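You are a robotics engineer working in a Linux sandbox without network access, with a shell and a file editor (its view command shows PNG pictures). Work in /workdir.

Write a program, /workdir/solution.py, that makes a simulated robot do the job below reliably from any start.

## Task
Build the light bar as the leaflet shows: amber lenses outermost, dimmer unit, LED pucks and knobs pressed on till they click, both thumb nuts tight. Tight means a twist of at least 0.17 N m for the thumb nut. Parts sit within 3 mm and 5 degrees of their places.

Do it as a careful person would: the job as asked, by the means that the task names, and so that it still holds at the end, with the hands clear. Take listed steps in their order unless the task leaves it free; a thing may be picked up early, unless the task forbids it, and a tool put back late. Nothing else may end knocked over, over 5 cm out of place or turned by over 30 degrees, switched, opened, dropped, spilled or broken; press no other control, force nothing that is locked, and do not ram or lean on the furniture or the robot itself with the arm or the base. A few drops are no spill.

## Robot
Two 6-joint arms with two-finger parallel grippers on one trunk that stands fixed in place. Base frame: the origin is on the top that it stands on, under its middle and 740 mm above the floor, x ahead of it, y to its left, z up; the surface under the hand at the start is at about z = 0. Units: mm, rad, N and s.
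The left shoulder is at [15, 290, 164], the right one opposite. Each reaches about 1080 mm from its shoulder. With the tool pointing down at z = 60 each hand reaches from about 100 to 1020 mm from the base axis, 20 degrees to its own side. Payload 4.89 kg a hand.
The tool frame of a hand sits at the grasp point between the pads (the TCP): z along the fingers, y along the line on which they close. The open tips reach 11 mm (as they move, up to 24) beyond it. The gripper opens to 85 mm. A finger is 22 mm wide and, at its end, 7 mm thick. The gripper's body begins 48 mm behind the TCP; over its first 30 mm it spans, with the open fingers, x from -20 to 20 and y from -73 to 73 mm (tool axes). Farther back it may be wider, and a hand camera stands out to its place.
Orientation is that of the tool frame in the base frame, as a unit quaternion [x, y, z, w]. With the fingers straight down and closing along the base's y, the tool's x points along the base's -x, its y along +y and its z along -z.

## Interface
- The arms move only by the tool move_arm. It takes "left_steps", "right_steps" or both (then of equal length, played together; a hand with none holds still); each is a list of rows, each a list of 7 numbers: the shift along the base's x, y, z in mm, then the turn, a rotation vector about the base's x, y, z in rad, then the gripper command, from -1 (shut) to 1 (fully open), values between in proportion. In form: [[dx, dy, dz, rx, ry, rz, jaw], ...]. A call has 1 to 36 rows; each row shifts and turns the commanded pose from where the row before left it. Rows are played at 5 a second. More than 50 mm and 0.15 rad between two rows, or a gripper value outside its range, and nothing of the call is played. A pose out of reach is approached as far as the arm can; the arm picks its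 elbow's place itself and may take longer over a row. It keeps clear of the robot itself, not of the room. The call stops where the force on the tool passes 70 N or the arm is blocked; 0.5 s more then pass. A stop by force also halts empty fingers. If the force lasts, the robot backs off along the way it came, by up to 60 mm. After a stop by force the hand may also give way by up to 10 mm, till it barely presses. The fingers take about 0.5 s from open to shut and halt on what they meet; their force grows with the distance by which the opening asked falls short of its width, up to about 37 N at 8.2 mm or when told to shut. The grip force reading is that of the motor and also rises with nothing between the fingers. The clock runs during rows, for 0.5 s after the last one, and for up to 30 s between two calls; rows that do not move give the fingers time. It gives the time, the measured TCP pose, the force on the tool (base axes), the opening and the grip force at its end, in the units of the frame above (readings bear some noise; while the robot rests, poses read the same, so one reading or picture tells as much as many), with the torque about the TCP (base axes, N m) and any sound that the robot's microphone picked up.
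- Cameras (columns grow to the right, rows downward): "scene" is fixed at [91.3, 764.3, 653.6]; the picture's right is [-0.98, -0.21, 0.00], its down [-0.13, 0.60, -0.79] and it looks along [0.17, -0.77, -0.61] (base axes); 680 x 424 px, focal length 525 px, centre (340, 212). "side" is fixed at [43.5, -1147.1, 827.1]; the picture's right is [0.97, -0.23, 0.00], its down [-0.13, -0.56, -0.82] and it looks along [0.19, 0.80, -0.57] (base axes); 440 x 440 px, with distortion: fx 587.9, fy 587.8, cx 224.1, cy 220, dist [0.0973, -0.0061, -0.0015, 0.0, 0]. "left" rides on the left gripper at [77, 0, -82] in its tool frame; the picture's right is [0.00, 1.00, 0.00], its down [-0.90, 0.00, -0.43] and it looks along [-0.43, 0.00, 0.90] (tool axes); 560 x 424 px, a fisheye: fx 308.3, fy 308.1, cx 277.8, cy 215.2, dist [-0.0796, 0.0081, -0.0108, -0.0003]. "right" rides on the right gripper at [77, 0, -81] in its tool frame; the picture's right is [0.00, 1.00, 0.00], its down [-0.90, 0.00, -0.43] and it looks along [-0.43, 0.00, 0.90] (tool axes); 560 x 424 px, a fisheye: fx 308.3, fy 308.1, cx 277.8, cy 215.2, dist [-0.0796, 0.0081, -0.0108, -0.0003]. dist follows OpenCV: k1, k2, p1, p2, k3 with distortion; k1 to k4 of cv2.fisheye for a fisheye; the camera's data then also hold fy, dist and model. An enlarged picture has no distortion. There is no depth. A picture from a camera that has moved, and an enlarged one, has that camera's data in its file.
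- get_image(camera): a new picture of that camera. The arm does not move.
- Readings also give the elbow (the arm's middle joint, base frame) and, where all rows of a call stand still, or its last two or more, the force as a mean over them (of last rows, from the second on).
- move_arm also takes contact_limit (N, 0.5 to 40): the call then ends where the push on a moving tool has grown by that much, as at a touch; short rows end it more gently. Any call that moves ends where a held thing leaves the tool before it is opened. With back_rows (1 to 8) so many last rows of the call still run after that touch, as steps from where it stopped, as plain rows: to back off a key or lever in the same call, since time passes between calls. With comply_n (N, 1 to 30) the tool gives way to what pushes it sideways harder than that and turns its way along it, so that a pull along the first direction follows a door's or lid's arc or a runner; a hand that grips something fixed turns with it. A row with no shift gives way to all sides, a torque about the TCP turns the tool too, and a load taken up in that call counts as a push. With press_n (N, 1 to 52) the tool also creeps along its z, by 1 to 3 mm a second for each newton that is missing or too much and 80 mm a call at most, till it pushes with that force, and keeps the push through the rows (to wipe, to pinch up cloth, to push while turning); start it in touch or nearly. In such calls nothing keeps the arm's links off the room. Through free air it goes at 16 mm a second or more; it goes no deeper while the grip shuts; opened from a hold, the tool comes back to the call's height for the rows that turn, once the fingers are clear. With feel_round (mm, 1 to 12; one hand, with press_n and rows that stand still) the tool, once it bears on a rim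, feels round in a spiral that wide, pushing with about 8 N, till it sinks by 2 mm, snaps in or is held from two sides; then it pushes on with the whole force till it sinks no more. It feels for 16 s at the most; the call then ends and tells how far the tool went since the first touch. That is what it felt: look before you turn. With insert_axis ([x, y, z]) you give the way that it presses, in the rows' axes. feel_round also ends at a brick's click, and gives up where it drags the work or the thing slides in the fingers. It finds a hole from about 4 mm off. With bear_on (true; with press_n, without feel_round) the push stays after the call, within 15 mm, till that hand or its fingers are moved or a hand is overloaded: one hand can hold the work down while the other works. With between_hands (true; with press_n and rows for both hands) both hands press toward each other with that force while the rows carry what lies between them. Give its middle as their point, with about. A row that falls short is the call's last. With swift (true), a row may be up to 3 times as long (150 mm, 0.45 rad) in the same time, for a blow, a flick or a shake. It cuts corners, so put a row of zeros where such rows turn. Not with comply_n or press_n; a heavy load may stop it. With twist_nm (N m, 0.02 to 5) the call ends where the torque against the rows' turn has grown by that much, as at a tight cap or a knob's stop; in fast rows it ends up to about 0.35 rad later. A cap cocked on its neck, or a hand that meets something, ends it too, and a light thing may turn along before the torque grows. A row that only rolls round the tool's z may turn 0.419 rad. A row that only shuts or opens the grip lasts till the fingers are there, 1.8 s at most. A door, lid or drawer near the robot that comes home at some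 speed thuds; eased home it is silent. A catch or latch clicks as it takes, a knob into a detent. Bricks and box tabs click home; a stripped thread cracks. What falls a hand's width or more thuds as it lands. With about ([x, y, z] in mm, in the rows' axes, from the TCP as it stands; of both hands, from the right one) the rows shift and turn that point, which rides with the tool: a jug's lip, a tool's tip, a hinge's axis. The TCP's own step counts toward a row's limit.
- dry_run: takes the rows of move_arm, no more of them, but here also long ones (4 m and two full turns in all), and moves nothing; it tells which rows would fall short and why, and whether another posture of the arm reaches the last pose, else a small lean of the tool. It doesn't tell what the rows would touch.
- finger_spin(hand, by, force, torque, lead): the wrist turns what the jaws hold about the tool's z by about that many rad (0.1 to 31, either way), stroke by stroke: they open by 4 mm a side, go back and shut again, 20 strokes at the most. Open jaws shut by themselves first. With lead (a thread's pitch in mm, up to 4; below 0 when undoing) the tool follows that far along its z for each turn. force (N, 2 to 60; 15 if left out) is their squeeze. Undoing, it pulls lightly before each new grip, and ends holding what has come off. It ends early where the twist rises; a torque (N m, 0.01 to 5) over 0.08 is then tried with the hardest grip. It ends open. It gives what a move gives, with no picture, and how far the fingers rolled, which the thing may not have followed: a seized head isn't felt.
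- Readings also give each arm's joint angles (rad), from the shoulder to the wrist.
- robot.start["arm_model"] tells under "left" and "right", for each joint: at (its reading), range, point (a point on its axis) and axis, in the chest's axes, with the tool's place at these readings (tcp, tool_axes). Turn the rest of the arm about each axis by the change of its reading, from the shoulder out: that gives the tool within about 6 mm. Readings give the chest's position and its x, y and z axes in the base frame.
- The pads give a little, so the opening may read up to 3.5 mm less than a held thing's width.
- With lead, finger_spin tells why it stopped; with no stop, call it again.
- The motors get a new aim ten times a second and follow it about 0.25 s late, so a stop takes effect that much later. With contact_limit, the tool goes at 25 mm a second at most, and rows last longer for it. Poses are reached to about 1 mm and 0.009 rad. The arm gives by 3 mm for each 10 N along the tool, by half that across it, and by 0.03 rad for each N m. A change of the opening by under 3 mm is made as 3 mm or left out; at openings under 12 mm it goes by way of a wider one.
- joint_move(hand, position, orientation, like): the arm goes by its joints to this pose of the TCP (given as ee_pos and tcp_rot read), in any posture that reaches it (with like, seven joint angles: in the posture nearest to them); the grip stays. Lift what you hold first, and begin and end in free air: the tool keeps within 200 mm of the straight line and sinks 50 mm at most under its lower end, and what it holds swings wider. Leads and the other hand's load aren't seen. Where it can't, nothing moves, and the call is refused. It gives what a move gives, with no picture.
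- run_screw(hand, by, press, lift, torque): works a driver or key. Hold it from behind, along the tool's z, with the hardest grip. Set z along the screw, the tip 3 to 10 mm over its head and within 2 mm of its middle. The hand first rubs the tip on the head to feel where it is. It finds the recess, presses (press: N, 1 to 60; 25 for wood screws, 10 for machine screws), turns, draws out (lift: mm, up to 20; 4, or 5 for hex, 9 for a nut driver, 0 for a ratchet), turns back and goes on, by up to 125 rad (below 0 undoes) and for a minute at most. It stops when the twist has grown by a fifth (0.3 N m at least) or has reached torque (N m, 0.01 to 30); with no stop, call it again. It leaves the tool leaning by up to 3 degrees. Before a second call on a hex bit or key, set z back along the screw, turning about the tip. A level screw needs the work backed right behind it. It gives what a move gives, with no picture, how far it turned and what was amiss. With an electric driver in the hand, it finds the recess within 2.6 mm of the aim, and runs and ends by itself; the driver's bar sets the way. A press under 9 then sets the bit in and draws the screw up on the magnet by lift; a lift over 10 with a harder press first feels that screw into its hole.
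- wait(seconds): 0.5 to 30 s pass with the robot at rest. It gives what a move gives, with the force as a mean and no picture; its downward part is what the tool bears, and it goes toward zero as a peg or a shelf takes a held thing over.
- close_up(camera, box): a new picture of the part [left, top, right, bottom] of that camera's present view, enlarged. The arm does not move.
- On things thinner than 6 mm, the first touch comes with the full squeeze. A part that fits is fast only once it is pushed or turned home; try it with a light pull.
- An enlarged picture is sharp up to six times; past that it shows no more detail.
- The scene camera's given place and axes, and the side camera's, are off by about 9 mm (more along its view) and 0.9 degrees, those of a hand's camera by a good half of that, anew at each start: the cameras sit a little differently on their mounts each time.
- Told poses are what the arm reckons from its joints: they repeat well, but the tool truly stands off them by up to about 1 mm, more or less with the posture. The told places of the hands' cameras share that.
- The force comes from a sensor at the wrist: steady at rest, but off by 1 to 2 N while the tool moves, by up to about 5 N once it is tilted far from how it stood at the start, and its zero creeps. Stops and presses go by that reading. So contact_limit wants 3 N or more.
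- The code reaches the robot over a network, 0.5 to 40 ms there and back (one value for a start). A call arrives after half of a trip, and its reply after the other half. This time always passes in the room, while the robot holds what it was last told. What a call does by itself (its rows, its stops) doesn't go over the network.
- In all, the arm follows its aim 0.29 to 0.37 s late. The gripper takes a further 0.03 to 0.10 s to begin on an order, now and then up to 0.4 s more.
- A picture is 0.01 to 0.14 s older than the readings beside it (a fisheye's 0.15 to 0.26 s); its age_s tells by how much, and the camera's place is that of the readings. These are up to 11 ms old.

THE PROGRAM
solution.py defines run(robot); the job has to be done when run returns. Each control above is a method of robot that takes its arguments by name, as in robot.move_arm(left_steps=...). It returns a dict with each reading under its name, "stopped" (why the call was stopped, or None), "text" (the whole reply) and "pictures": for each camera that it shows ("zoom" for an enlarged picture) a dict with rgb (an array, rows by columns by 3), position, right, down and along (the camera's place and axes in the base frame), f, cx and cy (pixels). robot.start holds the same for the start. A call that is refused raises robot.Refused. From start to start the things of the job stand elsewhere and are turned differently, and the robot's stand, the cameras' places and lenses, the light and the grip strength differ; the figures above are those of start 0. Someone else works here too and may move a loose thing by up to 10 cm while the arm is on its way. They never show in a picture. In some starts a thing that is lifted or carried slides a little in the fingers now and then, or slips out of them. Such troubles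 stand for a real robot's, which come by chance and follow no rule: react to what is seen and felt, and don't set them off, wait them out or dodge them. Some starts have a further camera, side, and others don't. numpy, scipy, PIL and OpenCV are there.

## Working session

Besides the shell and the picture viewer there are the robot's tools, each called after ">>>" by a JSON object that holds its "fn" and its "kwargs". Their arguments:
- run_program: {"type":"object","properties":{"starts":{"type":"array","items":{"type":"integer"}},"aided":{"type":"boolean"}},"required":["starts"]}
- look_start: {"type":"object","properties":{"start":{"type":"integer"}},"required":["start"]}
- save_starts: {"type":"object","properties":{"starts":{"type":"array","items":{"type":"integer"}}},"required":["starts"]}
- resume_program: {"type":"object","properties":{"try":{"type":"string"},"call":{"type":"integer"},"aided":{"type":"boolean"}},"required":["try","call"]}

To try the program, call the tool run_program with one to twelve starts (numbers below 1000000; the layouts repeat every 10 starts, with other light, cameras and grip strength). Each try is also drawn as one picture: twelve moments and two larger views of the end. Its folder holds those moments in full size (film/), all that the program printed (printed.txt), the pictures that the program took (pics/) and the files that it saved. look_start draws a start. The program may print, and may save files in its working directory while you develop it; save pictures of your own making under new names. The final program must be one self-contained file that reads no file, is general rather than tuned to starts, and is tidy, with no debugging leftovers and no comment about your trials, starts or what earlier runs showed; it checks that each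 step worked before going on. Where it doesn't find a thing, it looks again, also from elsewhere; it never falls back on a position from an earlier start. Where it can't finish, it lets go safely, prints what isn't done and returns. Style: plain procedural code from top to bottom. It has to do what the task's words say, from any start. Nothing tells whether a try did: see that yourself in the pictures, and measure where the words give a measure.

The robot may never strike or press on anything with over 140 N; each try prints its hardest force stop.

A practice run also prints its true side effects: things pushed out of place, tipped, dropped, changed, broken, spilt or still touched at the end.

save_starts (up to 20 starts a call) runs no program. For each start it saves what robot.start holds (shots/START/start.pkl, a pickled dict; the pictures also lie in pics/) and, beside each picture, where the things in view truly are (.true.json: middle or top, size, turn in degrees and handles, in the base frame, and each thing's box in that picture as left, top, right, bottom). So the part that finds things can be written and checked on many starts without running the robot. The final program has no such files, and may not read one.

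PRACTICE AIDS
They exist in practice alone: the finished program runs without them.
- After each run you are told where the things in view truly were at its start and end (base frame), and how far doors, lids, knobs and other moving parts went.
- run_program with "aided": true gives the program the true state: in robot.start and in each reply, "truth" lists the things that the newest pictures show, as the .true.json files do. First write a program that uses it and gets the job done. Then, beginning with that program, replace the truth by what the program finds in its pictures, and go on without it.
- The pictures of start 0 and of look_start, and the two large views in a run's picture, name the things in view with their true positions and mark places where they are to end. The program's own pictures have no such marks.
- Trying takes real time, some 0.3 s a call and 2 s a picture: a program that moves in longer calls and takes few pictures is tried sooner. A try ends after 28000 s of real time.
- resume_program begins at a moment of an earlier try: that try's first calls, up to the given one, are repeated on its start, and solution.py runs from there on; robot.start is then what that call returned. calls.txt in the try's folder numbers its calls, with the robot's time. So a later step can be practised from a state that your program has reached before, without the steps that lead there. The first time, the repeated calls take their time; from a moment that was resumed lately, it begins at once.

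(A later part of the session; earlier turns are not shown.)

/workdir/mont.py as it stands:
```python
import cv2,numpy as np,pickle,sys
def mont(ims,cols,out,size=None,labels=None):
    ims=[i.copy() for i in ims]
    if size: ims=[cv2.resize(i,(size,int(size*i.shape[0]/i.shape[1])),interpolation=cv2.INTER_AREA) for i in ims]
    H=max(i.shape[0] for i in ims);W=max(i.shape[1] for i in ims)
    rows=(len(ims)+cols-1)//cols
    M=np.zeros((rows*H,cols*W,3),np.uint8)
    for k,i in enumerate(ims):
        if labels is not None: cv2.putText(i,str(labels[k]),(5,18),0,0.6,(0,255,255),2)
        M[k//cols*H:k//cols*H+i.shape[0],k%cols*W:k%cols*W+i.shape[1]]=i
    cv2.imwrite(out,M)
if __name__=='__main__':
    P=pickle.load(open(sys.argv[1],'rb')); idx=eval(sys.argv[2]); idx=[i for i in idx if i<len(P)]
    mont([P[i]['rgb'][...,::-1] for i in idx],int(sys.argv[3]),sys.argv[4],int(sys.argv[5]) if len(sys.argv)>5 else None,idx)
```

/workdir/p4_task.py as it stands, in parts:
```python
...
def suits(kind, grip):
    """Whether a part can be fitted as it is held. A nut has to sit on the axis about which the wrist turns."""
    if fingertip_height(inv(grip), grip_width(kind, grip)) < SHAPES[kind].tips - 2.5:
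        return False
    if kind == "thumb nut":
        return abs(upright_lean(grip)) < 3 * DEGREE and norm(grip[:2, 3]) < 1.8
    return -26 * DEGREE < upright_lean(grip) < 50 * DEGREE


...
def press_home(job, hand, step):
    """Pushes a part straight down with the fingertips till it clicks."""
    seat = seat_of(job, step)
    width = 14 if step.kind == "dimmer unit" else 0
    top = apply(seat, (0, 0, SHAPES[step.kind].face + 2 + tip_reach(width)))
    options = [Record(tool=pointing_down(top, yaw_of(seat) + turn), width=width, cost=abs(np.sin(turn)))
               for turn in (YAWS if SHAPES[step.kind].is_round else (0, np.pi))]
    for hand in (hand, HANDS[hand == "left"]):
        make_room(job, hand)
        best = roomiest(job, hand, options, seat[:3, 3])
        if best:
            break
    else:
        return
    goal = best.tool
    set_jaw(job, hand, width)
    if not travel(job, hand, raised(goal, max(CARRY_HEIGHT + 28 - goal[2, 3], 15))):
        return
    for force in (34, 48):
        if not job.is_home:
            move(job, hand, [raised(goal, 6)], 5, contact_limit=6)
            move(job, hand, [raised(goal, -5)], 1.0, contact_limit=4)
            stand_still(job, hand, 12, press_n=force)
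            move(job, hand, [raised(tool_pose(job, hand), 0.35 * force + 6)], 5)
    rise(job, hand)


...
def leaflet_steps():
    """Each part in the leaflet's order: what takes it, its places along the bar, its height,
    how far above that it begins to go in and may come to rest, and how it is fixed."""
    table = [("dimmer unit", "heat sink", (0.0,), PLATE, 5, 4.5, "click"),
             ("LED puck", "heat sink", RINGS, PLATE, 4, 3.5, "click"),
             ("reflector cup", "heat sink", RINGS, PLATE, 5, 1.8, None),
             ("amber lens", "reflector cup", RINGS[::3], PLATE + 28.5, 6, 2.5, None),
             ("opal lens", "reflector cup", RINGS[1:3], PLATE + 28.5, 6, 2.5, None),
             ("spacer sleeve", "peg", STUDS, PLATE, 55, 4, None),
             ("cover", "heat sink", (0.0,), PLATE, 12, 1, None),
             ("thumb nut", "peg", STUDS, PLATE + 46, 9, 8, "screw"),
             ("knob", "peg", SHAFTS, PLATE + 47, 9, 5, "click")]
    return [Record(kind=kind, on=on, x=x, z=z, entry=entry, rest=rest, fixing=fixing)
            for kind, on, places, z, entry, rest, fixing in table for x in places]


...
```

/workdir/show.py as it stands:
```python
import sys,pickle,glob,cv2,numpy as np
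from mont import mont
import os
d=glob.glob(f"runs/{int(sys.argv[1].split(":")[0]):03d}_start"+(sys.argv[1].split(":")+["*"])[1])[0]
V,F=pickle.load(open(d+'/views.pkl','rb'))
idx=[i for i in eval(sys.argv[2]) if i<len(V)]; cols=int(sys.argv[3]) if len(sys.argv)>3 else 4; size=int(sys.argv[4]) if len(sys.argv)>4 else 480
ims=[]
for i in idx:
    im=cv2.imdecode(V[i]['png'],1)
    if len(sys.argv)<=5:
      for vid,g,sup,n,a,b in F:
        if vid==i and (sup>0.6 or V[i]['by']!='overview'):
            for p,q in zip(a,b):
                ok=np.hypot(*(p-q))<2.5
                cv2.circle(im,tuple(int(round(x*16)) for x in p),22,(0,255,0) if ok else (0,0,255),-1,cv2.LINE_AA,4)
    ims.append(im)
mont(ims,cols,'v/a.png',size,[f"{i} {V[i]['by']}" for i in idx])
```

View /workdir/v/a.png

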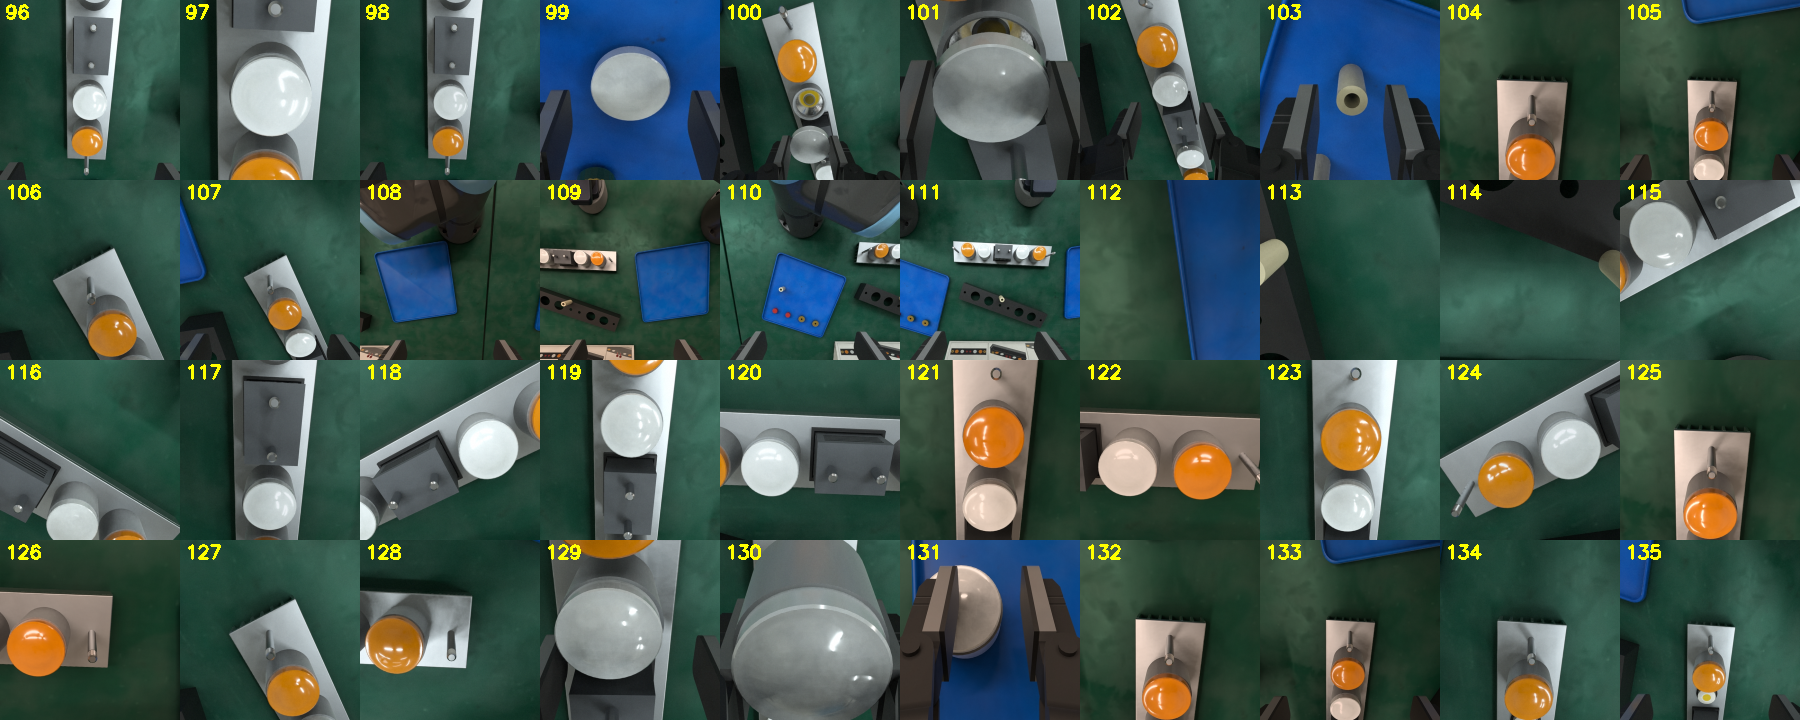

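```bash
cd /workdir && for s in 160 166 163 167; do python3 summ.py 35 x $s | tail -1 | cut -c1-700; grep -E "DROP|< sightings|> sightings" runs/035_start$s/log.txt | tail -34 | sed 's/ *> sightings */\n/; s/ *< sightings//' | tr -d '\n' | sed 's/real[0-9]*//g; s/dimmer unit/\nD/g; s/LED puck/\nP/g; s/thumb nut/\nN/g' | cut -c1-150 | tail -13; echo; done; python3 show.py 35:160 "range(18,34)" 8 225 x; cp v/a.png v/b.png;  python3 show.py 35:166 "range(18,34)" 8 225 x
```

```text
  dimmer unit@0.0        #50 L22/0,6 DROP[232,-40,134] dim[0.39 0.0 1.2] h=-5.7 LOWERFAIL bar0.72 insp[v17 0.40 0.2 0.1 -3.3]BAD SURVEY
      DROP[232,-40,134]
D [288.0, 22.0] #127  () 
D [233.1, -29.79] #136  () 
D [134.0, -155.0] #145  () 
D [140.0, 172.0] #153  () 
D [148.0, -236.0] #162  () 
D [146.0, -451.0] #171  () 
D [227.96, -3.46] #196  (R) [46 0.63 [216.68, -56.01, -2.11, 83.07, 90.0]]
D [221.19, -59.05] #204  () 
D [234.74, 52.13] #212  () 
D [214.41, -114.64] #221  () 
D [241.51, 107.71] #230 

  dimmer unit@0.0        #60 L22 DROP[236,98,135] dim[0.32 0.3 0.4] h=-5.6 LOWERFAIL bar0.75 insp[v19 0.40 0.2 0.0 -3.9]BAD SURVEY SEEK False

P [168.0, 153.0] #50  (R,R,R,R) [187 0.99 [167.45, 153.73, 5.46, 0.0, 0.08]] [131 0.99 [167.38, 153.74, 16.93, 0.0, 179.82]]      DROP[236,98,135]
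D [179.15, 137.57] #129  () 
D [235.34, 102.68] #138  () 
D [234.62, -63.0] #146  () 
D [236.75, -118.96] #155  () 
D [232.49, -7.04] #163  () 
D [238.88, -174.92] #171  () 
D [230.36, 48.92] #179  () 
D [241.01, -230.88] #188  () 
P [179.15, 137.57] #197  (R,R,R,R) [108 0.76 [156.62, 150.81, 5.43, 0.0, 0.26]] [69 0.73 [156.55, 150.77, 16.95, 0.0, 179.72]]
P [235.34, 102.68] #207  () 
P [234.62, -63.0] #217 

  LED puck@-104.0        #269 L7 DROP[248,-131,124] LED[0.16 -0.6 0.1] h=-5.5 LOWERFAIL bar0.76 insp[v33 0.52 -0.6 0.1 1.7]BAD SURVEY SEEK True LED puck[242, -80, 75, 151, 89] NOPLAN PICKFAIL bar0.77 insp[v53 0.52 -0.7 0.3 2.7]BAD SURVEY SEEK True LED puck[242, -80, 75, 151, 89] NOPLAN PICKFAIL bar0.77 insp[v77 0.57 -0.6 0.2 2.2]BAD SURVEY
P [242.38, -155.35] #346  (R,R,R,R) [44 0.65 [240.13, -175.82, 41.88, -12.63, 160.45]] [40 0.64 [242.16, -175.75, 41.98, 168.83, 158.54]]
P [264.12, 67.59] #355  () 
P [236.95, -211.08] #364  (R,R,R,R) [56 0.67 [238.99, -180.71, 40.7, -44.14, 167.22]] [47 0.62 [239.97, -181.28, 37.33, 68.4, 149.16]]
P [138.0, -586.0] #394  () 
P [247.79, -129.1] #408  (R,R,R,R) [50 0.62 [244.47, -174.11, 41.72, 139.15, 158.54]] [43 0.64 [239.89, -174.44, 42.58, -14.67, 172.49]]
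P [203.0, -296.0] #417  () 
P [253.16, -43.6] #430  (R,R,R,R) [96 0.77 [242.09, -80.03, 75.21, 151.37, 89.99]] [73 0.75 [232.23, -74.67, 75.12, -28.57, 89.95]]
P [247.7, -99.33] #438  (R,R,R,R) [92 0.84 [241.74, -80.58, 75.43, 152.47, 87.63]] [83 0.74 [231.67, -75.21, 75.68, -27.25, 92.86]]
P [258.62, 12.14] #446  () 
P [242.24, -155.06] #455  (R,R) [59 0.67 [239.74, -175.78, 39.93, -14.32, 172.89]] [51 0.65 [244.1, -173.7, 40.98, -129.11, 166.27]]
P [264.08, 67.87] #464  () 
P [236.78, -210.8] #473  (R) [31 0.61 [241.94, -178.12, 36.77, -133.29, 161.76]]
P [204.95, -342.22] #503 

  thumb nut@-141.0       #827 R0 DROP[346,-171,121] thu[0.13 -0.0 -0.7] h=-6.2 LOWERFAIL bar0.69 insp[v119 0.15 -3.2 -0.8 2.4]BAD SURVEY SEEK True thumb nut[381, -195, 12, 110, 90] NOPLAN PICKFAIL bar0.68 insp[v141 0.15 -2.6 -0.3 -3.1]BAD SURVEY SEEK True thumb nut[381, -194, 12, 110, 90] NOPLAN PICKFAIL bar0.68 insp[v163 0.14 -2.7 -0.1 -0.1]BAD SURVEY SEEK True thumb nut[381, -194, 12, 110, 90] NOPLAN PICKFAIL bar0.67 insp[v185 0.14 -2.5 0.7 -1.2]BAD SURVEY SEEK True thumb nut[381, -194, 12, 110, 90] NOPLAN PICKFAIL bar0.68 insp[v207 0.11 -2.5 -0.5 0.5]BAD SURVEY SEEK True thumb nut[381, -195, 12, 110, 90] NOPLAN PICKFAIL bar0.68 insp[v229 0.16 -2.6 0.5 1.2]BAD SURVEY
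N [377.0, -187.0] #1238  (R,R,R,R) [77 0.63 [382.05, -193.3, 7.94, 112.37, 83.54]] [76 0.63 [381.48, -194.8, 11.76, 110.39, 89.95]]
N [346.2, -170.77] #1247  (R,R,R,R) [120 0.77 [381.52, -195.04, 12.64, 110.64, 90.36]]
N [253.68, 40.25] #1257  () 
N [255.38, -15.72] #1267  () 
N [251.98, 96.23] #1276  () 
N [257.09, -71.69] #1285  () 
N [250.27, 152.2] #1294  () 
N [258.79, -127.67] #1303  () 
N [379.0, -187.0] #1333  (R,R,R,R) [83 0.64 [381.74, -194.95, 11.73, 110.51, 90.07]]
N [346.2, -170.77] #1342  (R,R,R,R) [125 0.78 [381.58, -194.7, 11.68, 110.42, 90.12]]
N [253.87, 40.28] #1352  () 
N [255.58, -15.7] #1362  () 
N [252.16, 96.25] #1371 
```

View /workdir/v/b.png

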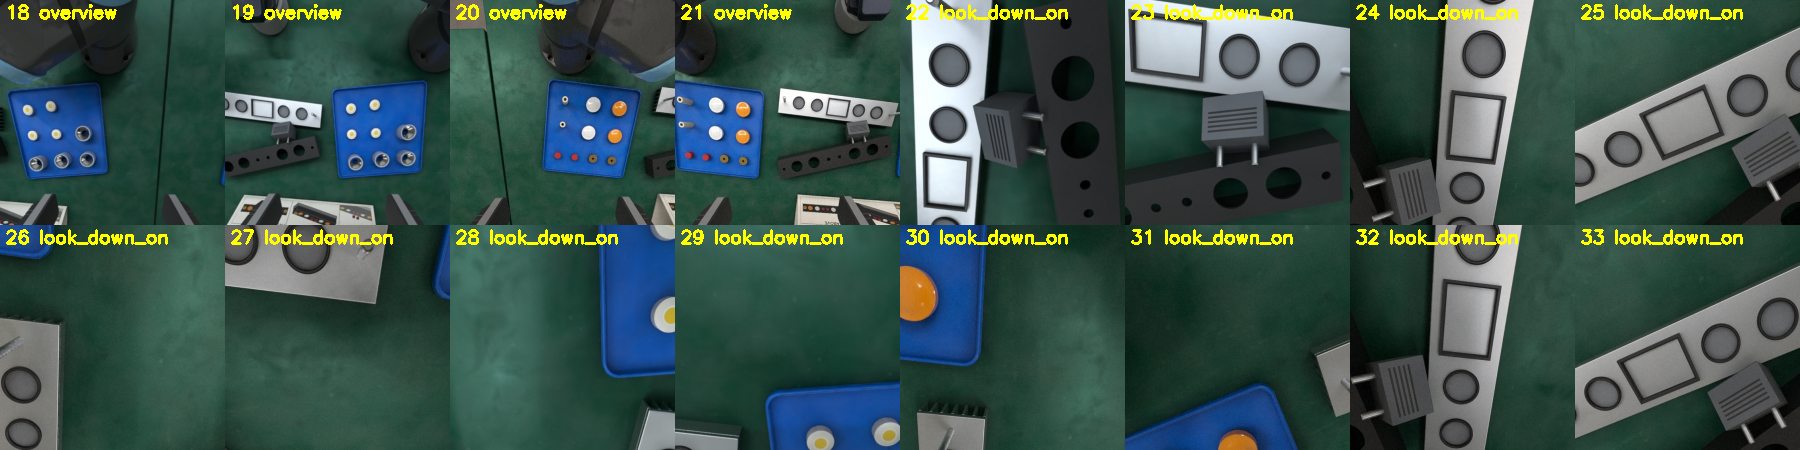

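View /workdir/v/a.png

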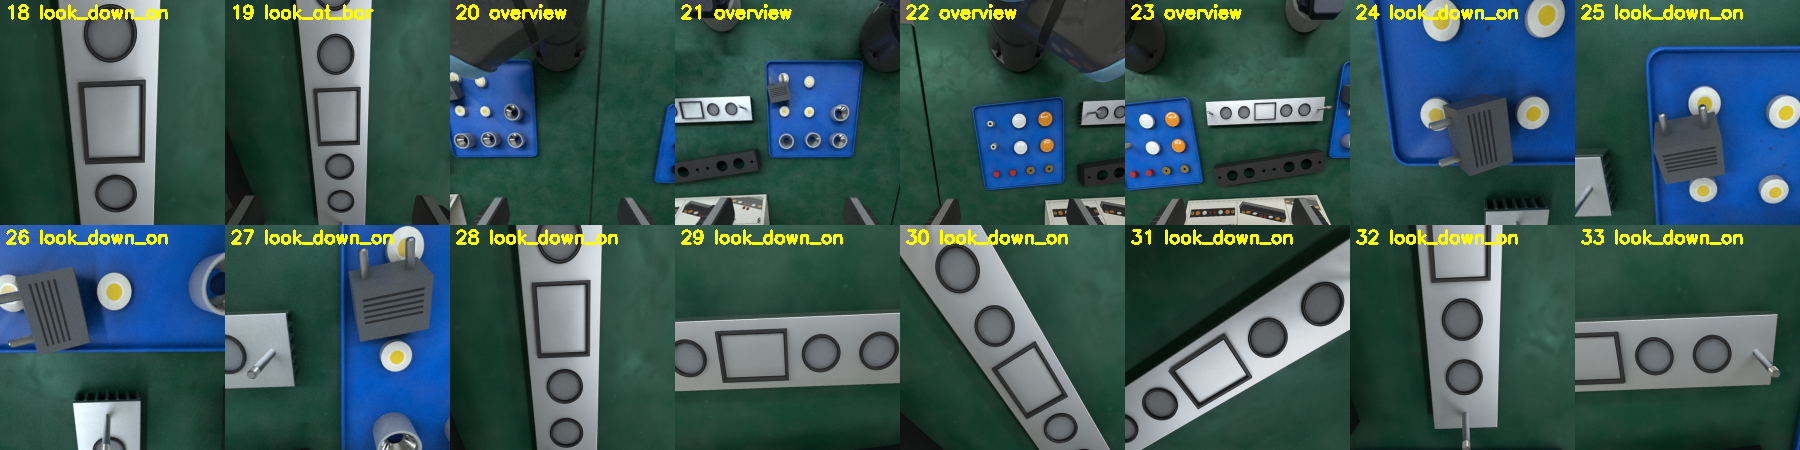

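```bash
cd /workdir && cp old/v8/solution.py solution.py && wc -l p*.py solution.py && cat build.sh && diff <(cat old/v8/p4_task.py) p4_task.py; diff old/v8/p3_motion.py p3_motion.py; diff old/v8/p2_vision.py p2_vision.py; diff old/v8/p1_shapes.py p1_shapes.py
```

```text
   313 p1_shapes.py
   282 p2_vision.py
   436 p3_motion.py
   550 p4_task.py
    13 plot.py
  1580 solution.py
  3174 total
#!/bin/bash
# usage: build.sh [final|verbose|quiet] [extra file]
cd /workdir
cat p1_shapes.py p2_vision.py p3_motion.py p4_task.py > main.py
if [ "$1" = final ]; then cp main.py solution.py; else
{ cat main.py; [ -n "$2" ] && cat $2; echo; echo "_VERBOSE = $([ "$1" = verbose ] && echo True || echo False)"; echo "_TRACE = '$(cat trace.txt | tr '\n' ' ')'"; cat dev.py; } > solution.py; fi
python3 -m py_compile solution.py && wc -l main.py
299c299
<         touched = not move(job, hand, [raised(goal, -6)], 1.0, contact_limit=10)
---
>         touched = not move(job, hand, [raised(goal, -9)], 1.0, contact_limit=10)
352a353
>         set_jaw(job, hand, 14)
```

```bash
cd /workdir && cat p1_shapes.py p2_vision.py
```

```text
"""Builds the light bar.

Things are found and measured by fitting their edges in the hand cameras'
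pictures. Each step is checked by touch, sound and sight before the next one.
Lengths are in mm, angles in rad, poses are 4 x 4 matrices.
"""
from itertools import product
from types import SimpleNamespace as Record

import cv2
import numpy as np
from numpy.linalg import inv, norm
from scipy.optimize import least_squares
from scipy.spatial.transform import Rotation

HANDS = ("left", "right")
DEGREE = np.pi / 180
CARRY_HEIGHT = 95.0
OPEN = 85.0
TRAY_FLOOR = 4.4
TRAY_RIM = 13.0
NUT_TORQUE = 0.25
UP = np.array([0.0, 0.0, 1.0])
YAWS = np.arange(0, 360, 15) * DEGREE


# ---------------------------------------------------------------- frames

def frame(place=(0, 0, 0), turn=(0, 0, 0)):
    pose = np.eye(4)
    pose[:3, :3] = cv2.Rodrigues(np.array(turn, float))[0]
    pose[:3, 3] = place
    return pose


def apply(pose, points):
    return np.asarray(points) @ pose[:3, :3].T + pose[:3, 3]


def raised(pose, by):
    return frame((0, 0, by)) @ pose


def turn_of(pose):
    return Rotation.from_matrix(pose[:3, :3]).as_rotvec()


def yaw_of(pose):
    return np.arctan2(-pose[0, 1], pose[1, 1])


def tilt_of(pose):
    return np.arccos(np.clip(pose[2, 2], -1, 1))


def wrapped(angle, period=2 * np.pi):
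    return (angle + period / 2) % period - period / 2


def change_between(start, end):
    """The shift and the turn, in base axes, that lead from one pose to another."""
    return np.r_[end[:3, 3] - start[:3, 3], turn_of(end @ inv(start))]


def upright(place, yaw=0.0):
    return frame(place, (0, 0, yaw))


def heading(yaw):
    return np.array([np.cos(yaw), np.sin(yaw), 0.0])


def pointing_down(place, yaw, lean=0.0):
    """A tool pose that leans about the line on which the fingers close."""
    return upright(place, yaw) @ frame(turn=(0, np.pi + lean, 0))


# ---------------------------------------------------------------- shapes
# An edge row holds a point, the outward direction, the direction in which the edge runs,
# whether it gets lighter or darker outward (0 for either), and the side from which it
# shows: the least and the most cosine between outward and the way to the camera.

ANY, NEAR, FAR, GRAZING = (-1, 1), (0, 1), (-1, 0), (-0.065, 0.065)
LIGHTER, DARKER = 1, -1
# A tint is the least and the most red and blue, as shares of green.
RED = ((1.8, 0.0), (99.0, 2.5))
AMBER = ((1.12, 0.0), (2.5, 0.8))
BRASS = ((0.9, 0.0), (1.7, 0.72))
GREY = ((0.72, 0.66), (1.25, 1.45))
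BLUE = ((0.0, 1.4), (0.7, 99.0))


def circle(radius, z, x=0.0, side=ANY, shade=0):
    count = int(16 + 2 * radius)
    angles = (np.arange(count) + 0.5) * 2 * np.pi / count
    return [(x + radius * c, radius * s, z, c, s, 0, -s, c, 0, shade, *side)
            for c, s in zip(np.cos(angles), np.sin(angles))]


def rectangle(a, b, z, side=ANY, shade=0):
    rows = []
    for sign in (1, -1):
        rows += [(x, sign * b, z, 0, sign, 0, 1, 0, 0, shade, *side)
                 for x in np.linspace(2 - a, a - 2, int(12 + a / 3))]
        rows += [(sign * a, y, z, sign, 0, 0, 0, 1, 0, shade, *side)
                 for y in np.linspace(2 - b, b - 2, int(12 + b / 3))]
    return rows


def line(x, y, bottom, top, angle, side=ANY):
    return [(x, y, z, *heading(angle), 0, 0, 1, 0, *side) for z in np.arange(bottom + 2, top - 1, 3)]


def wall(radius, bottom, top, x=0.0):
    """Lines all round a cylinder, of which a view shows the two that form its outline."""
    return [row for angle in np.arange(0, 360, 7.5) * DEGREE
            for row in line(x + radius * np.cos(angle), radius * np.sin(angle), bottom, top, angle, GRAZING)]


def block(a, b, bottom, top, x=0.0, y=0.0):
    """A solid box of half sizes a and b; with b <= 0, a cylinder of radius a and bore -b."""
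    return frame((x, y, (bottom + top) / 2)), (a, b, (top - bottom) / 2)


def shape(edges, solids, face, tips=0.0, tint=GREY, is_round=True, hollow=None):
    """face: height of the top face; tips: how far down the fingertips go to take it."""
    edges = np.array(edges, float)
    return Record(edges=edges, solids=solids, face=face, tips=tips, tint=tint, is_round=is_round,
                  body=hollow or solids, radius=norm(edges[:, :2], axis=1).max())


PLATE = 24.0
STUD_TOP = 79.0
SHAFT_TOP = 80.0
RINGS = (104.0, 56.0, -56.0, -104.0)
STUDS = (141.0, -141.0)
SHAFTS = (15.0, -15.0)


def heat_sink():
    rows = rectangle(155.6, 29.75, PLATE, ANY, DARKER)
    rows += rectangle(28.5, 21.5, PLATE, NEAR, LIGHTER) + rectangle(28.5, 21.5, PLATE + 5, FAR, LIGHTER)
    rows += rectangle(25.5, 18.5, PLATE, FAR, DARKER) + rectangle(25.5, 18.5, PLATE + 4, NEAR, DARKER)
    for x in RINGS:
        rows += circle(15.9, PLATE, x, NEAR, LIGHTER) + circle(15.9, PLATE + 3, x, FAR, LIGHTER)
    studs = [block(3, 0, PLATE, STUD_TOP, x) for x in STUDS]
    return shape(rows, [block(156, 30, 0, PLATE)] + studs, PLATE, 8, is_round=False)


def dimmer_unit():
    rows = rectangle(25, 18, 38) + rectangle(25, 18, 0.4)
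    for x, y in ((25, 18), (25, -18), (-25, 18), (-25, -18)):
        rows += line(x, y, 0, 38, np.arctan2(y, x))
    for x in SHAFTS:
        rows += circle(2.1, 56, x) + wall(3, 38, 55, x)
    shafts = [block(3, 0, 38, 56, x) for x in SHAFTS]
    return shape(rows, [block(25, 18, 0, 38)] + shafts, 38, 14, is_round=False)


def reflector_cup():
    rows = circle(20, 34.5) + circle(17, 33.5, side=NEAR) + circle(20, 0) + circle(17, 1, side=NEAR)
    rows += wall(20, 0, 34.5) + circle(8, 13.4) + circle(16.2, 28, side=FAR)
    return shape(rows, [block(20, 0, 0, 34.5)], 34.5, 10,
                 hollow=[block(20, -17, 0, 34.5), block(20, -8, 12, 13.4)])


def lens(tint):
    rows = circle(19, 13.4) + circle(19, 6) + wall(19, 6, 13.4) + circle(16.5, 1) + circle(15.5, 0)
    return shape(rows, [block(19, 0, 6, 13.4), block(16.5, 0, 0, 6), block(11, 0, 13.4, 17.5)], 13.4, 7, tint)


def spacer_sleeve():
    rows = wall(7, 0, 43)
    for z in (0, 43):
        rows += circle(7, z) + circle(3.53, z, shade=LIGHTER)
    return shape(rows, [block(7, 0, 0, 43)], 43, 24)


def cover():
    rows = rectangle(154, 28, 46)
    for places, radius in ((RINGS, 15.6), (SHAFTS, 4.6), (STUDS, 3.6)):
        for x in places:
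            rows += circle(radius, 46, x)
    return shape(rows, [block(154, 28, 0, 46)], 46, 18, is_round=False)


def thumb_nut():
    rows = circle(12, 13) + circle(12.1, 4.3) + wall(12, 4.3, 13) + circle(7, 0)
    rows += circle(3.35, 13, shade=LIGHTER) + circle(4.1, 0) + circle(3.2, 0.9, shade=LIGHTER)
    return shape(rows, [block(12, 0, 4.3, 13), block(7, 0, 0, 4.3)], 13, 3, BRASS)


def knob():
    rows = circle(9, 14.1) + circle(8, 15.2) + circle(9, 0.15) + wall(9.25, 0, 14)
    rows += circle(4.2, 0) + circle(3.15, 0.8, shade=LIGHTER)
    return shape(rows, [block(9, 0, 0, 15)], 14.5, 3, RED)


SHAPES = {
    "heat sink": heat_sink(),
    "peg": shape(circle(2.1, 0) + circle(3.05, -1), [block(3, 0, -9, 0)], 0),
    "dimmer unit": dimmer_unit(),
    "LED puck": shape(circle(13, 10.5) + circle(13, 0.8) + wall(13, 0, 10.5) + circle(6, 12.6),
                      [block(13, 0, 0, 10.5), block(7, 0, 10.5, 12.6)], 10.5, 3),
    "reflector cup": reflector_cup(),
    "amber lens": lens(AMBER),
    "opal lens": lens(GREY),
    "spacer sleeve": spacer_sleeve(),
    "cover": cover(),
    "thumb nut": thumb_nut(),
    "knob": knob(),
}
POST = [block(55, 0, 0, 100), block(95, 36, 0, 135)]


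def thing(kind, pose, is_sure=False):
    """is_sure: its pose has been measured so well that it may be taken unseen."""
    return Record(kind=kind, pose=pose, is_sure=is_sure)


def shifted(things, shift):
    return [thing(one.kind, shift @ one.pose) for one in things]


def without(things, one):
    return [other for other in things if other is not one]


def solids_of(things):
    return [(one.pose @ pose, size) for one in things for pose, size in SHAPES[one.kind].solids]


def centre_of(one):
    """The frame in the middle of a thing's main solid."""
    return solids_of([one])[0][0]


def middle_of(one):
    return centre_of(one)[:3, 3]


def extent(one, direction):
    """How far a thing reaches in a direction, from the origin."""
    reaches = []
    for pose, (a, b, half_height) in solids_of([one]):
        x, y, z = np.abs(direction @ pose[:3, :3])
        sideways = a * x + b * y if b else a * np.hypot(x, y)
        reaches.append(direction @ pose[:3, 3] + sideways + half_height * z)
    return max(reaches)


def width_of(one, direction):
    return extent(one, direction) + extent(one, -direction)


def base_of(one):
    """The point under a thing's middle, level with its lowest point."""
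    return np.array([*middle_of(one)[:2], -extent(one, -UP)])


def footprint(one):
    """Points along a thing's edges, brought down to the height of a tray's rim."""
    return apply(one.pose, SHAPES[one.kind].edges[:, :3]) * (1, 1, 0) + 8 * UP


def stands(one):
    return tilt_of(one.pose) < 8 * DEGREE


def tip_reach(width):
    """How far the fingertips reach beyond the TCP at an opening."""
    return 24 - 13 * ((width - 14) / 71) ** 2


def gripper_solids(tool, width):
    """The wrist, the gripper's body, the camera and, as the last six, the fingers."""
    tip = tip_reach(width)
    parts = [block(45, 45, -290, -160), block(38, 38, -160, -78), block(20, 73, -80, -48),
             block(17, 22, -120, -84, x=81), block(14, 30, -122, -82, x=-42)]
    for sign in (1, -1):
        parts += [block(11, 3.5, tip - 38, tip, y=sign * (width / 2 + 3.5)),
                  block(11, 6.5, tip - 38, tip - 7, y=sign * (width / 2 + 6.5)),
                  block(18, 15, -50, tip - 38, y=sign * (width / 2 + 15))]
    return [(tool @ pose, size) for pose, size in parts]


def fingertip_height(tool, width):
    return apply(tool, [(x, 0, tip_reach(width)) for x in (-11, 11)])[:, 2].min()


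def points_on(solids):
    """Points spread through box solids, their corners among them."""
    points = []
    for pose, size in solids:
        axes = [np.linspace(-half, half, min(2 + int(half / 3.5), 10)) for half in size]
        points.append(apply(pose, np.stack(np.meshgrid(*axes), -1).reshape(-1, 3)))
    return np.vstack(points)


def gap(points, solids):
    """The distance from each point to the nearest solid, below zero inside one."""
    nearest = np.full(len(points), 1000.0)
    for pose, (a, b, half_height) in solids:
        x, y, z = np.abs(pose[:3, :3].T @ (points - pose[:3, 3]).T)
        if b > 0:
            sideways = np.maximum(x - a, y - b)
        else:
            radius = np.sqrt(x * x + y * y)
            sideways = np.maximum(radius - a, -b - radius) if b else radius - a
        nearest = np.minimum(nearest, np.maximum(sideways, z - half_height))
    return nearest


# ---------------------------------------------------------------- measuring in a picture
# A spread tells how far a pose may be off: along, then about, three axes.

STANDING = np.array([10, 10, 0.7, 0.004, 0.004, 0.1])
UNSURE = np.array([10, 10, 10, 0.02, 0.02, 0.1])
ASKEW = np.array([3, 3, 3, 0.1, 0.1, 0.1])
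ANYHOW = np.array([4, 4, 4, 0.2, 0.2, 0.2])
LOOSE_FIT = np.array([1, 1, 0.01, 0.001, 0.001, 0.001])
GRIPPED = np.array([3, 1, 3, 0.005, 0.1, 0.005])


def project(view, points):
    local = (points - view.camera[:3, 3]) @ view.camera[:3, :3]
    return local[:, :2] / np.maximum(local[:, 2:], 1) * view.f + view.centre


def in_picture(view, points):
    pixels = project(view, points)
    return ((pixels > 5) & (pixels < np.array(view.image.shape[1::-1]) - 6)).all(axis=1)


def pixels_per_mm(view, point):
    return view.f / norm(point - view.camera[:3, 3])


def sample(image, pixels):
    pixels = pixels.astype(np.float32)
    return cv2.remap(image, pixels[..., 0], pixels[..., 1], cv2.INTER_CUBIC,
                     borderMode=cv2.BORDER_REPLICATE)


def unhidden(camera, points, solids, margin=0.8):
    rays = camera[:3, 3] - points
    lengths = norm(rays, axis=1, keepdims=True)
    steps = np.minimum(np.arange(2.5, lengths.max(initial=5), 3)[:, None, None], lengths - 30) / lengths
    gaps = gap((points + steps * rays).reshape(-1, 3), solids)
    return gaps.reshape(len(steps), len(points)).min(axis=0) > margin


def shown_edges(view, one):
    """The edges that a thing turns toward the camera: point, outward, tangent, shade."""
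    model = SHAPES[one.kind]
    edges = model.edges
    eye = apply(inv(one.pose), view.camera[:3, 3])
    if abs(eye[2] - model.face / 2) < 0.25 * norm(eye):
        edges = edges[edges[:, 9] == 0]
    rays = eye[:2] - edges[:, :2]
    facing = (rays * edges[:, 3:5]).sum(axis=1) / (norm(rays, axis=1) + 1e-6)
    edges = edges[(facing >= edges[:, 10]) & (facing <= edges[:, 11])]
    turn = one.pose[:3, :3].T
    edges = np.c_[apply(one.pose, edges[:, :3]), edges[:, 3:6] @ turn, edges[:, 6:9] @ turn, edges[:, 9]]
    return edges[unhidden(view.camera, edges[:, :3], [(one.pose @ pose, size) for pose, size in model.body], -0.1)]


def visible_edges(view, group, others):
    """The edges of a group of things that nothing hides in the view."""
    rows = []
    for one in group:
        edges = shown_edges(view, one)
        edges = edges[in_picture(view, edges[:, :3])]
        rows.append(edges[unhidden(view.camera, edges[:, :3], view.gripper + solids_of(without(group + others, one)))])
    return np.vstack(rows)


def match_edges(view, edges, shift, reach):
    """Looks across each edge, by up to reach pixels, for the step in colour that makes it."""
    pixels, outer, ahead = (project(view, apply(shift, edges[:, :3] + 0.01 * offset))
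                            for offset in (0, edges[:, 3:6], edges[:, 6:9]))
    along = (ahead - pixels) / norm(ahead - pixels, axis=1, keepdims=True)
    across = along[:, ::-1] * (1, -1)
    across *= np.where((across * (outer - pixels)).sum(axis=1, keepdims=True) < 0, -1, 1)
    offsets = np.arange(-reach - 1, reach + 1.01, 0.5)
    scan = pixels[:, None] + across[:, None] * offsets[:, None]
    profile = np.mean([sample(view.image, scan + k * along[:, None]) for k in (-2, -1, 0, 1, 2)], axis=0)
    step = profile[:, 2:] - profile[:, :-2]
    strength = np.where(edges[:, 9:] * step.sum(axis=2) >= 0, norm(step, axis=2), 0)
    before, here, after = strength[:, :-2], strength[:, 1:-1], strength[:, 2:]
    offsets = offsets[2:-2]
    peaks = (here > before) & (here >= after) & (here > view.noise)
    score = peaks * np.sqrt(here) * np.exp(-(offsets / reach) ** 2)
    rows = np.flatnonzero(peaks.any(axis=1))
    best = score[rows].argmax(axis=1)
    a, b, c = before[rows, best], here[rows, best], after[rows, best]
    offset = offsets[best] + 0.25 * (a - c) / (a - 2 * b + c)
    return Record(points=edges[rows, :3], across=across[rows],
                  pixels=pixels[rows] + across[rows] * offset[:, None])


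def misfit(view, match, shift):
    pixels = project(view, apply(shift, match.points))
    return ((pixels - match.pixels) * match.across).sum(axis=1)


def nudge(axes, amounts):
    """The shift of the whole space that moves a frame by amounts along and about its own axes."""
    return axes @ frame(amounts[:3], amounts[3:]) @ inv(axes)


def robust_step(errors, slopes, amounts):
    """The change of amounts that best cancels the errors and keeps the amounts small; stray errors count for little."""
    step = np.zeros(6)
    for _ in range(15):
        weighted = slopes / (1 + (errors + step @ slopes) ** 2)
        step = -np.linalg.solve(weighted @ slopes.T + np.eye(6), weighted @ errors + amounts)
    return step


def fit(view, group, others, axes, spread, slack):
    """Shifts a group of things as one, from up to slack mm off, onto its edges in the view.

    The support is the share of its edges that are found there, the score their
    number less the number of those that are not.
    """
    edges = visible_edges(view, group, others)
    if len(edges) < 16:
        return Record(shift=np.eye(4), pose=group[0].pose, support=0.0, score=0)
    if SHAPES[group[0].kind].is_round:
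        spread = spread * (1, 1, 1, 1, 1, 0)
    scale = pixels_per_mm(view, edges[:, :3].mean(axis=0))
    finest = max(2.0, 0.4 * scale)
    amounts = np.zeros(6)
    for reach in np.geomspace(max(slack * scale, finest), finest, 5):
        match = match_edges(view, edges, nudge(axes, amounts * spread), reach)
        errors, *varied = (misfit(view, match, nudge(axes, (amounts + step) * spread)) * 5 / reach
                           for step in np.eye(7)[:, 1:] / 1000)
        amounts += robust_step(errors, 1000 * (varied - errors), amounts)
    shift = nudge(axes, amounts * spread)
    found = (np.abs(misfit(view, match, shift)) < 0.45 * finest).sum()
    return Record(shift=shift, pose=shift @ group[0].pose, support=found / len(edges), score=2 * found - len(edges))


def edge_field(view, plane, cell, span):
    """The view laid flat on a plane, as the doubled direction of its edges in each cell."""
    ticks = np.arange(-span, span + 1) * cell
    points = apply(plane, np.stack(np.meshgrid(ticks, ticks, [0]), -1).reshape(-1, 3))
    smooth = cv2.GaussianBlur(view.image, (0, 0), 0.3 * cell * pixels_per_mm(view, plane[:3, 3]))
    flat = sample(smooth, project(view, points).reshape(len(ticks), len(ticks), 2))
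    gx, gy = (cv2.Sobel(cv2.GaussianBlur(flat, (0, 0), 0.8), -1, 1 - k, k) / 8 for k in (0, 1))
    field = np.dstack([(gx * gx - gy * gy).sum(axis=2), (2 * gx * gy).sum(axis=2)])
    field /= (gx * gx + gy * gy).sum(axis=2, keepdims=True) + view.noise ** 2
    return field * in_picture(view, points).reshape(len(ticks), len(ticks), 1)


def candidates(view, one, reach, swing, count):
    """Likely level shifts of a thing, within reach and swing, by the run of its edges; and their grain."""
    model = SHAPES[one.kind]
    plane = frame((*middle_of(one)[:2], apply(one.pose, [(0, 0, 0), model.face * UP])[:, 2].max()))
    edges = shown_edges(view, one)
    edges = edges[np.abs(edges[:, 2] - plane[2, 3]) < max(4.5, 500 / reach)]
    eye = view.camera[:3, 3] - plane[:3, 3]
    rays = np.array([edges[:, :3], edges[:, :3] + 0.01 * edges[:, 6:9]]) - view.camera[:3, 3]
    points, ahead = eye - rays * eye[2] / rays[..., 2:]
    directions = np.arctan2((ahead - points)[:, 1], (ahead - points)[:, 0]) + np.pi / 2
    radius = norm(points, axis=1).max(initial=1)
    cell = max(np.clip(reach / 60, 0.4, 1.1), radius / 80, 0.9 / pixels_per_mm(view, plane[:3, 3]))
    span, rim = int(reach / cell), int(radius / cell) + 2
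    field = edge_field(view, plane, cell, span + rim)
    turns = int(0 if model.is_round and abs(one.pose[2, 2]) > 0.99 else swing * radius / (2.5 * cell))
    best = np.zeros((2 * span + 1, 2 * span + 1), np.float32)
    best_yaw = np.zeros_like(best)
    for yaw in np.arange(-turns, turns + 1) * swing / max(turns, 1):
        template = np.zeros((2 * rim + 1, 2 * rim + 1, 2), np.float32)
        columns, rows = np.rint(apply(upright((0, 0, 0), yaw), points)[:, :2] / cell + rim).astype(int).T
        doubled = 2 * (directions + yaw)
        np.add.at(template, (rows, columns), np.c_[np.cos(doubled), np.sin(doubled)] / max(len(edges), 1))
        score = cv2.matchTemplate(field, template, cv2.TM_CCORR)
        best_yaw[score > best] = yaw
        best = np.maximum(best, score)
    shifts = []
    while len(shifts) < count and best.max() > 0.15:
        row, column = np.unravel_index(best.argmax(), best.shape)
        place = ((column - span) * cell, (row - span) * cell, 0)
        shifts.append(plane @ upright(place, best_yaw[row, column]) @ inv(plane))
        cv2.circle(best, (int(column), int(row)), int(6 / cell), 0, -1)
    return shifts, cell


def tinted(colours, tint):
    shares = (colours[..., ::2] + 1) / (colours[..., 1:2] + 1)
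    return ((shares > tint[0]) & (shares < tint[1])).all(axis=-1)


def has_tint(view, one):
    points, middle = shown_edges(view, one)[:, :3], middle_of(one)
    points = np.vstack([middle + share * (points - middle) for share in (0.6, 0.85)])
    points = points[in_picture(view, points) & unhidden(view.camera, points, view.gripper)]
    if len(points) == 0:
        return False
    return tinted(sample(view.image, project(view, points)[None]), SHAPES[one.kind].tint).mean() > 0.3


def best_first(results):
    return sorted(results, key=lambda result: -result.score)


def locate(view, group, others, reach, swing, spread=STANDING, count=2, axes=None):
    """Where the view shows a group of things, sought by the first of them; the best fit first."""
    lead = group[0]
    axes = centre_of(lead) if axes is None else axes
    twins = [middle_of(one) for one in others if one.kind == lead.kind]
    shifts, cell = candidates(view, lead, reach, swing, count + len(twins))
    shifts = [shift for shift in shifts if all(norm(apply(shift, middle_of(lead)) - twin) > 10 for twin in twins)]
    found = []
    for shift in shifts[:count]:
        moved = shifted(group, shift)
        if SHAPES[lead.kind].radius > 100 or has_tint(view, moved[0]):
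            found.append(fit(view, moved, others, shift @ axes, spread, 3 * cell + 0.4 * spread[2]))
    return best_first([result for result in found if result.support > 0.6])


def attitudes(kind):
    """Ways in which a part may have come to rest."""
    tips = [(0, 0, 0), (0, 90, 0), (90, 0, 0), (0, 18, 0), (18, 0, 0)]
    if SHAPES[kind].is_round:
        tips = [(0, tilt, 0) for tilt in range(0, 181, 30)]
    return [upright((0, 0, 0), yaw * DEGREE) @ frame(turn=np.array(tip) * DEGREE) for tip in tips
            for yaw in range(0, 1 if tip[1] in (0, 180) and SHAPES[kind].is_round else 360, 30)]


def identify(view, kind, place, others, reach):
    """Fits a part that rests in any way within reach of a place; the best fit first."""
    found = []
    for attitude in attitudes(kind):
        guess = thing(kind, frame(place - base_of(thing(kind, attitude))) @ attitude)
        level = np.r_[ANYHOW[:3], 0.01 + ANYHOW[3:] * np.abs(attitude[2, :3])]
        for spread in (level, ANYHOW):
            found += locate(view, [guess], others, reach, 0.27, spread, 2 if reach > 30 else 1)
    return best_first(found)


def would_hide(view, one, known):
    """Whether a thing would cover much of a known one that the view shows whole."""
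    for other in known:
        rest = without(known, other)
        if norm(middle_of(other) - middle_of(one)) < 40:
            shown, left = (len(visible_edges(view, [other], rest + screen)) for screen in ([], [one]))
            if left < 0.6 * shown and fit(view, [other], rest, centre_of(other), ASKEW, 2.5).support > 0.8:
                return True
    return False


def patches(views, tint, known):
    """Flat solids round the areas of the table that have a tint and that no known solid explains."""
    cell = 2.0
    xs, ys = np.arange(-40, 640, cell), np.arange(-720, 720, cell)
    points = np.stack(np.meshgrid(xs, ys, [TRAY_RIM]), -1).reshape(-1, 3)
    marked = np.zeros((len(ys), len(xs)), np.uint8)
    for view in views:
        mask = tinted(view.image, tint).astype(np.uint8)
        for pose, (a, b, half_height) in known + view.gripper[-6:]:
            corners = project(view, points_on([(pose, (a + 3, (b or a) + 3, half_height + 1))]))
            cv2.fillConvexPoly(mask, cv2.convexHull(corners.astype(np.int32)), 0)
        pixels = project(view, points).astype(np.float32).reshape(*marked.shape, 2)
        marked |= cv2.remap(mask, pixels, None, cv2.INTER_NEAREST)
    marked = cv2.morphologyEx(marked, cv2.MORPH_OPEN, np.ones((3, 3), np.uint8))
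    found = []
    for outline in cv2.findContours(marked, cv2.RETR_EXTERNAL, cv2.CHAIN_APPROX_SIMPLE)[0]:
        middle, sides, angle = cv2.minAreaRect(outline)
        yaw = wrapped(angle * DEGREE, np.pi / 2)
        a, b = np.array(sides if abs(np.sin(angle * DEGREE - yaw)) < 0.5 else sides[::-1]) * cell / 2
        place = (*(np.array(middle) * cell + (xs[0], ys[0])), TRAY_RIM / 2)
        found.append((upright(place, yaw), (a, b, TRAY_RIM / 2)))
    return found


def walls_of(trays):
    walls = []
    for pose, (a, b, height) in trays:
        for sign in (1, -1):
            walls += [(pose @ frame((sign * (a - 4), 0, 0)), (4, b, height)),
                      (pose @ frame((0, sign * (b - 4), 0)), (a, 4, height))]
    return walls


def backdrop_of(grey_patches):
    """Solids for the leaflet, which leans back from the front of its patch, and for the wall behind it."""
    for pose, (a, b, height) in grey_patches:
        if pose[0, 3] > 430 and b > 100:
            foot = pose @ frame((-a, 0, -height), (0, 35 * DEGREE, 0))
            return [(foot @ frame((100, 0, 160)), (100, min(b, 225), 160)), block(100, 900, 0, 330, foot[0, 3] + 290)]
    return []
```

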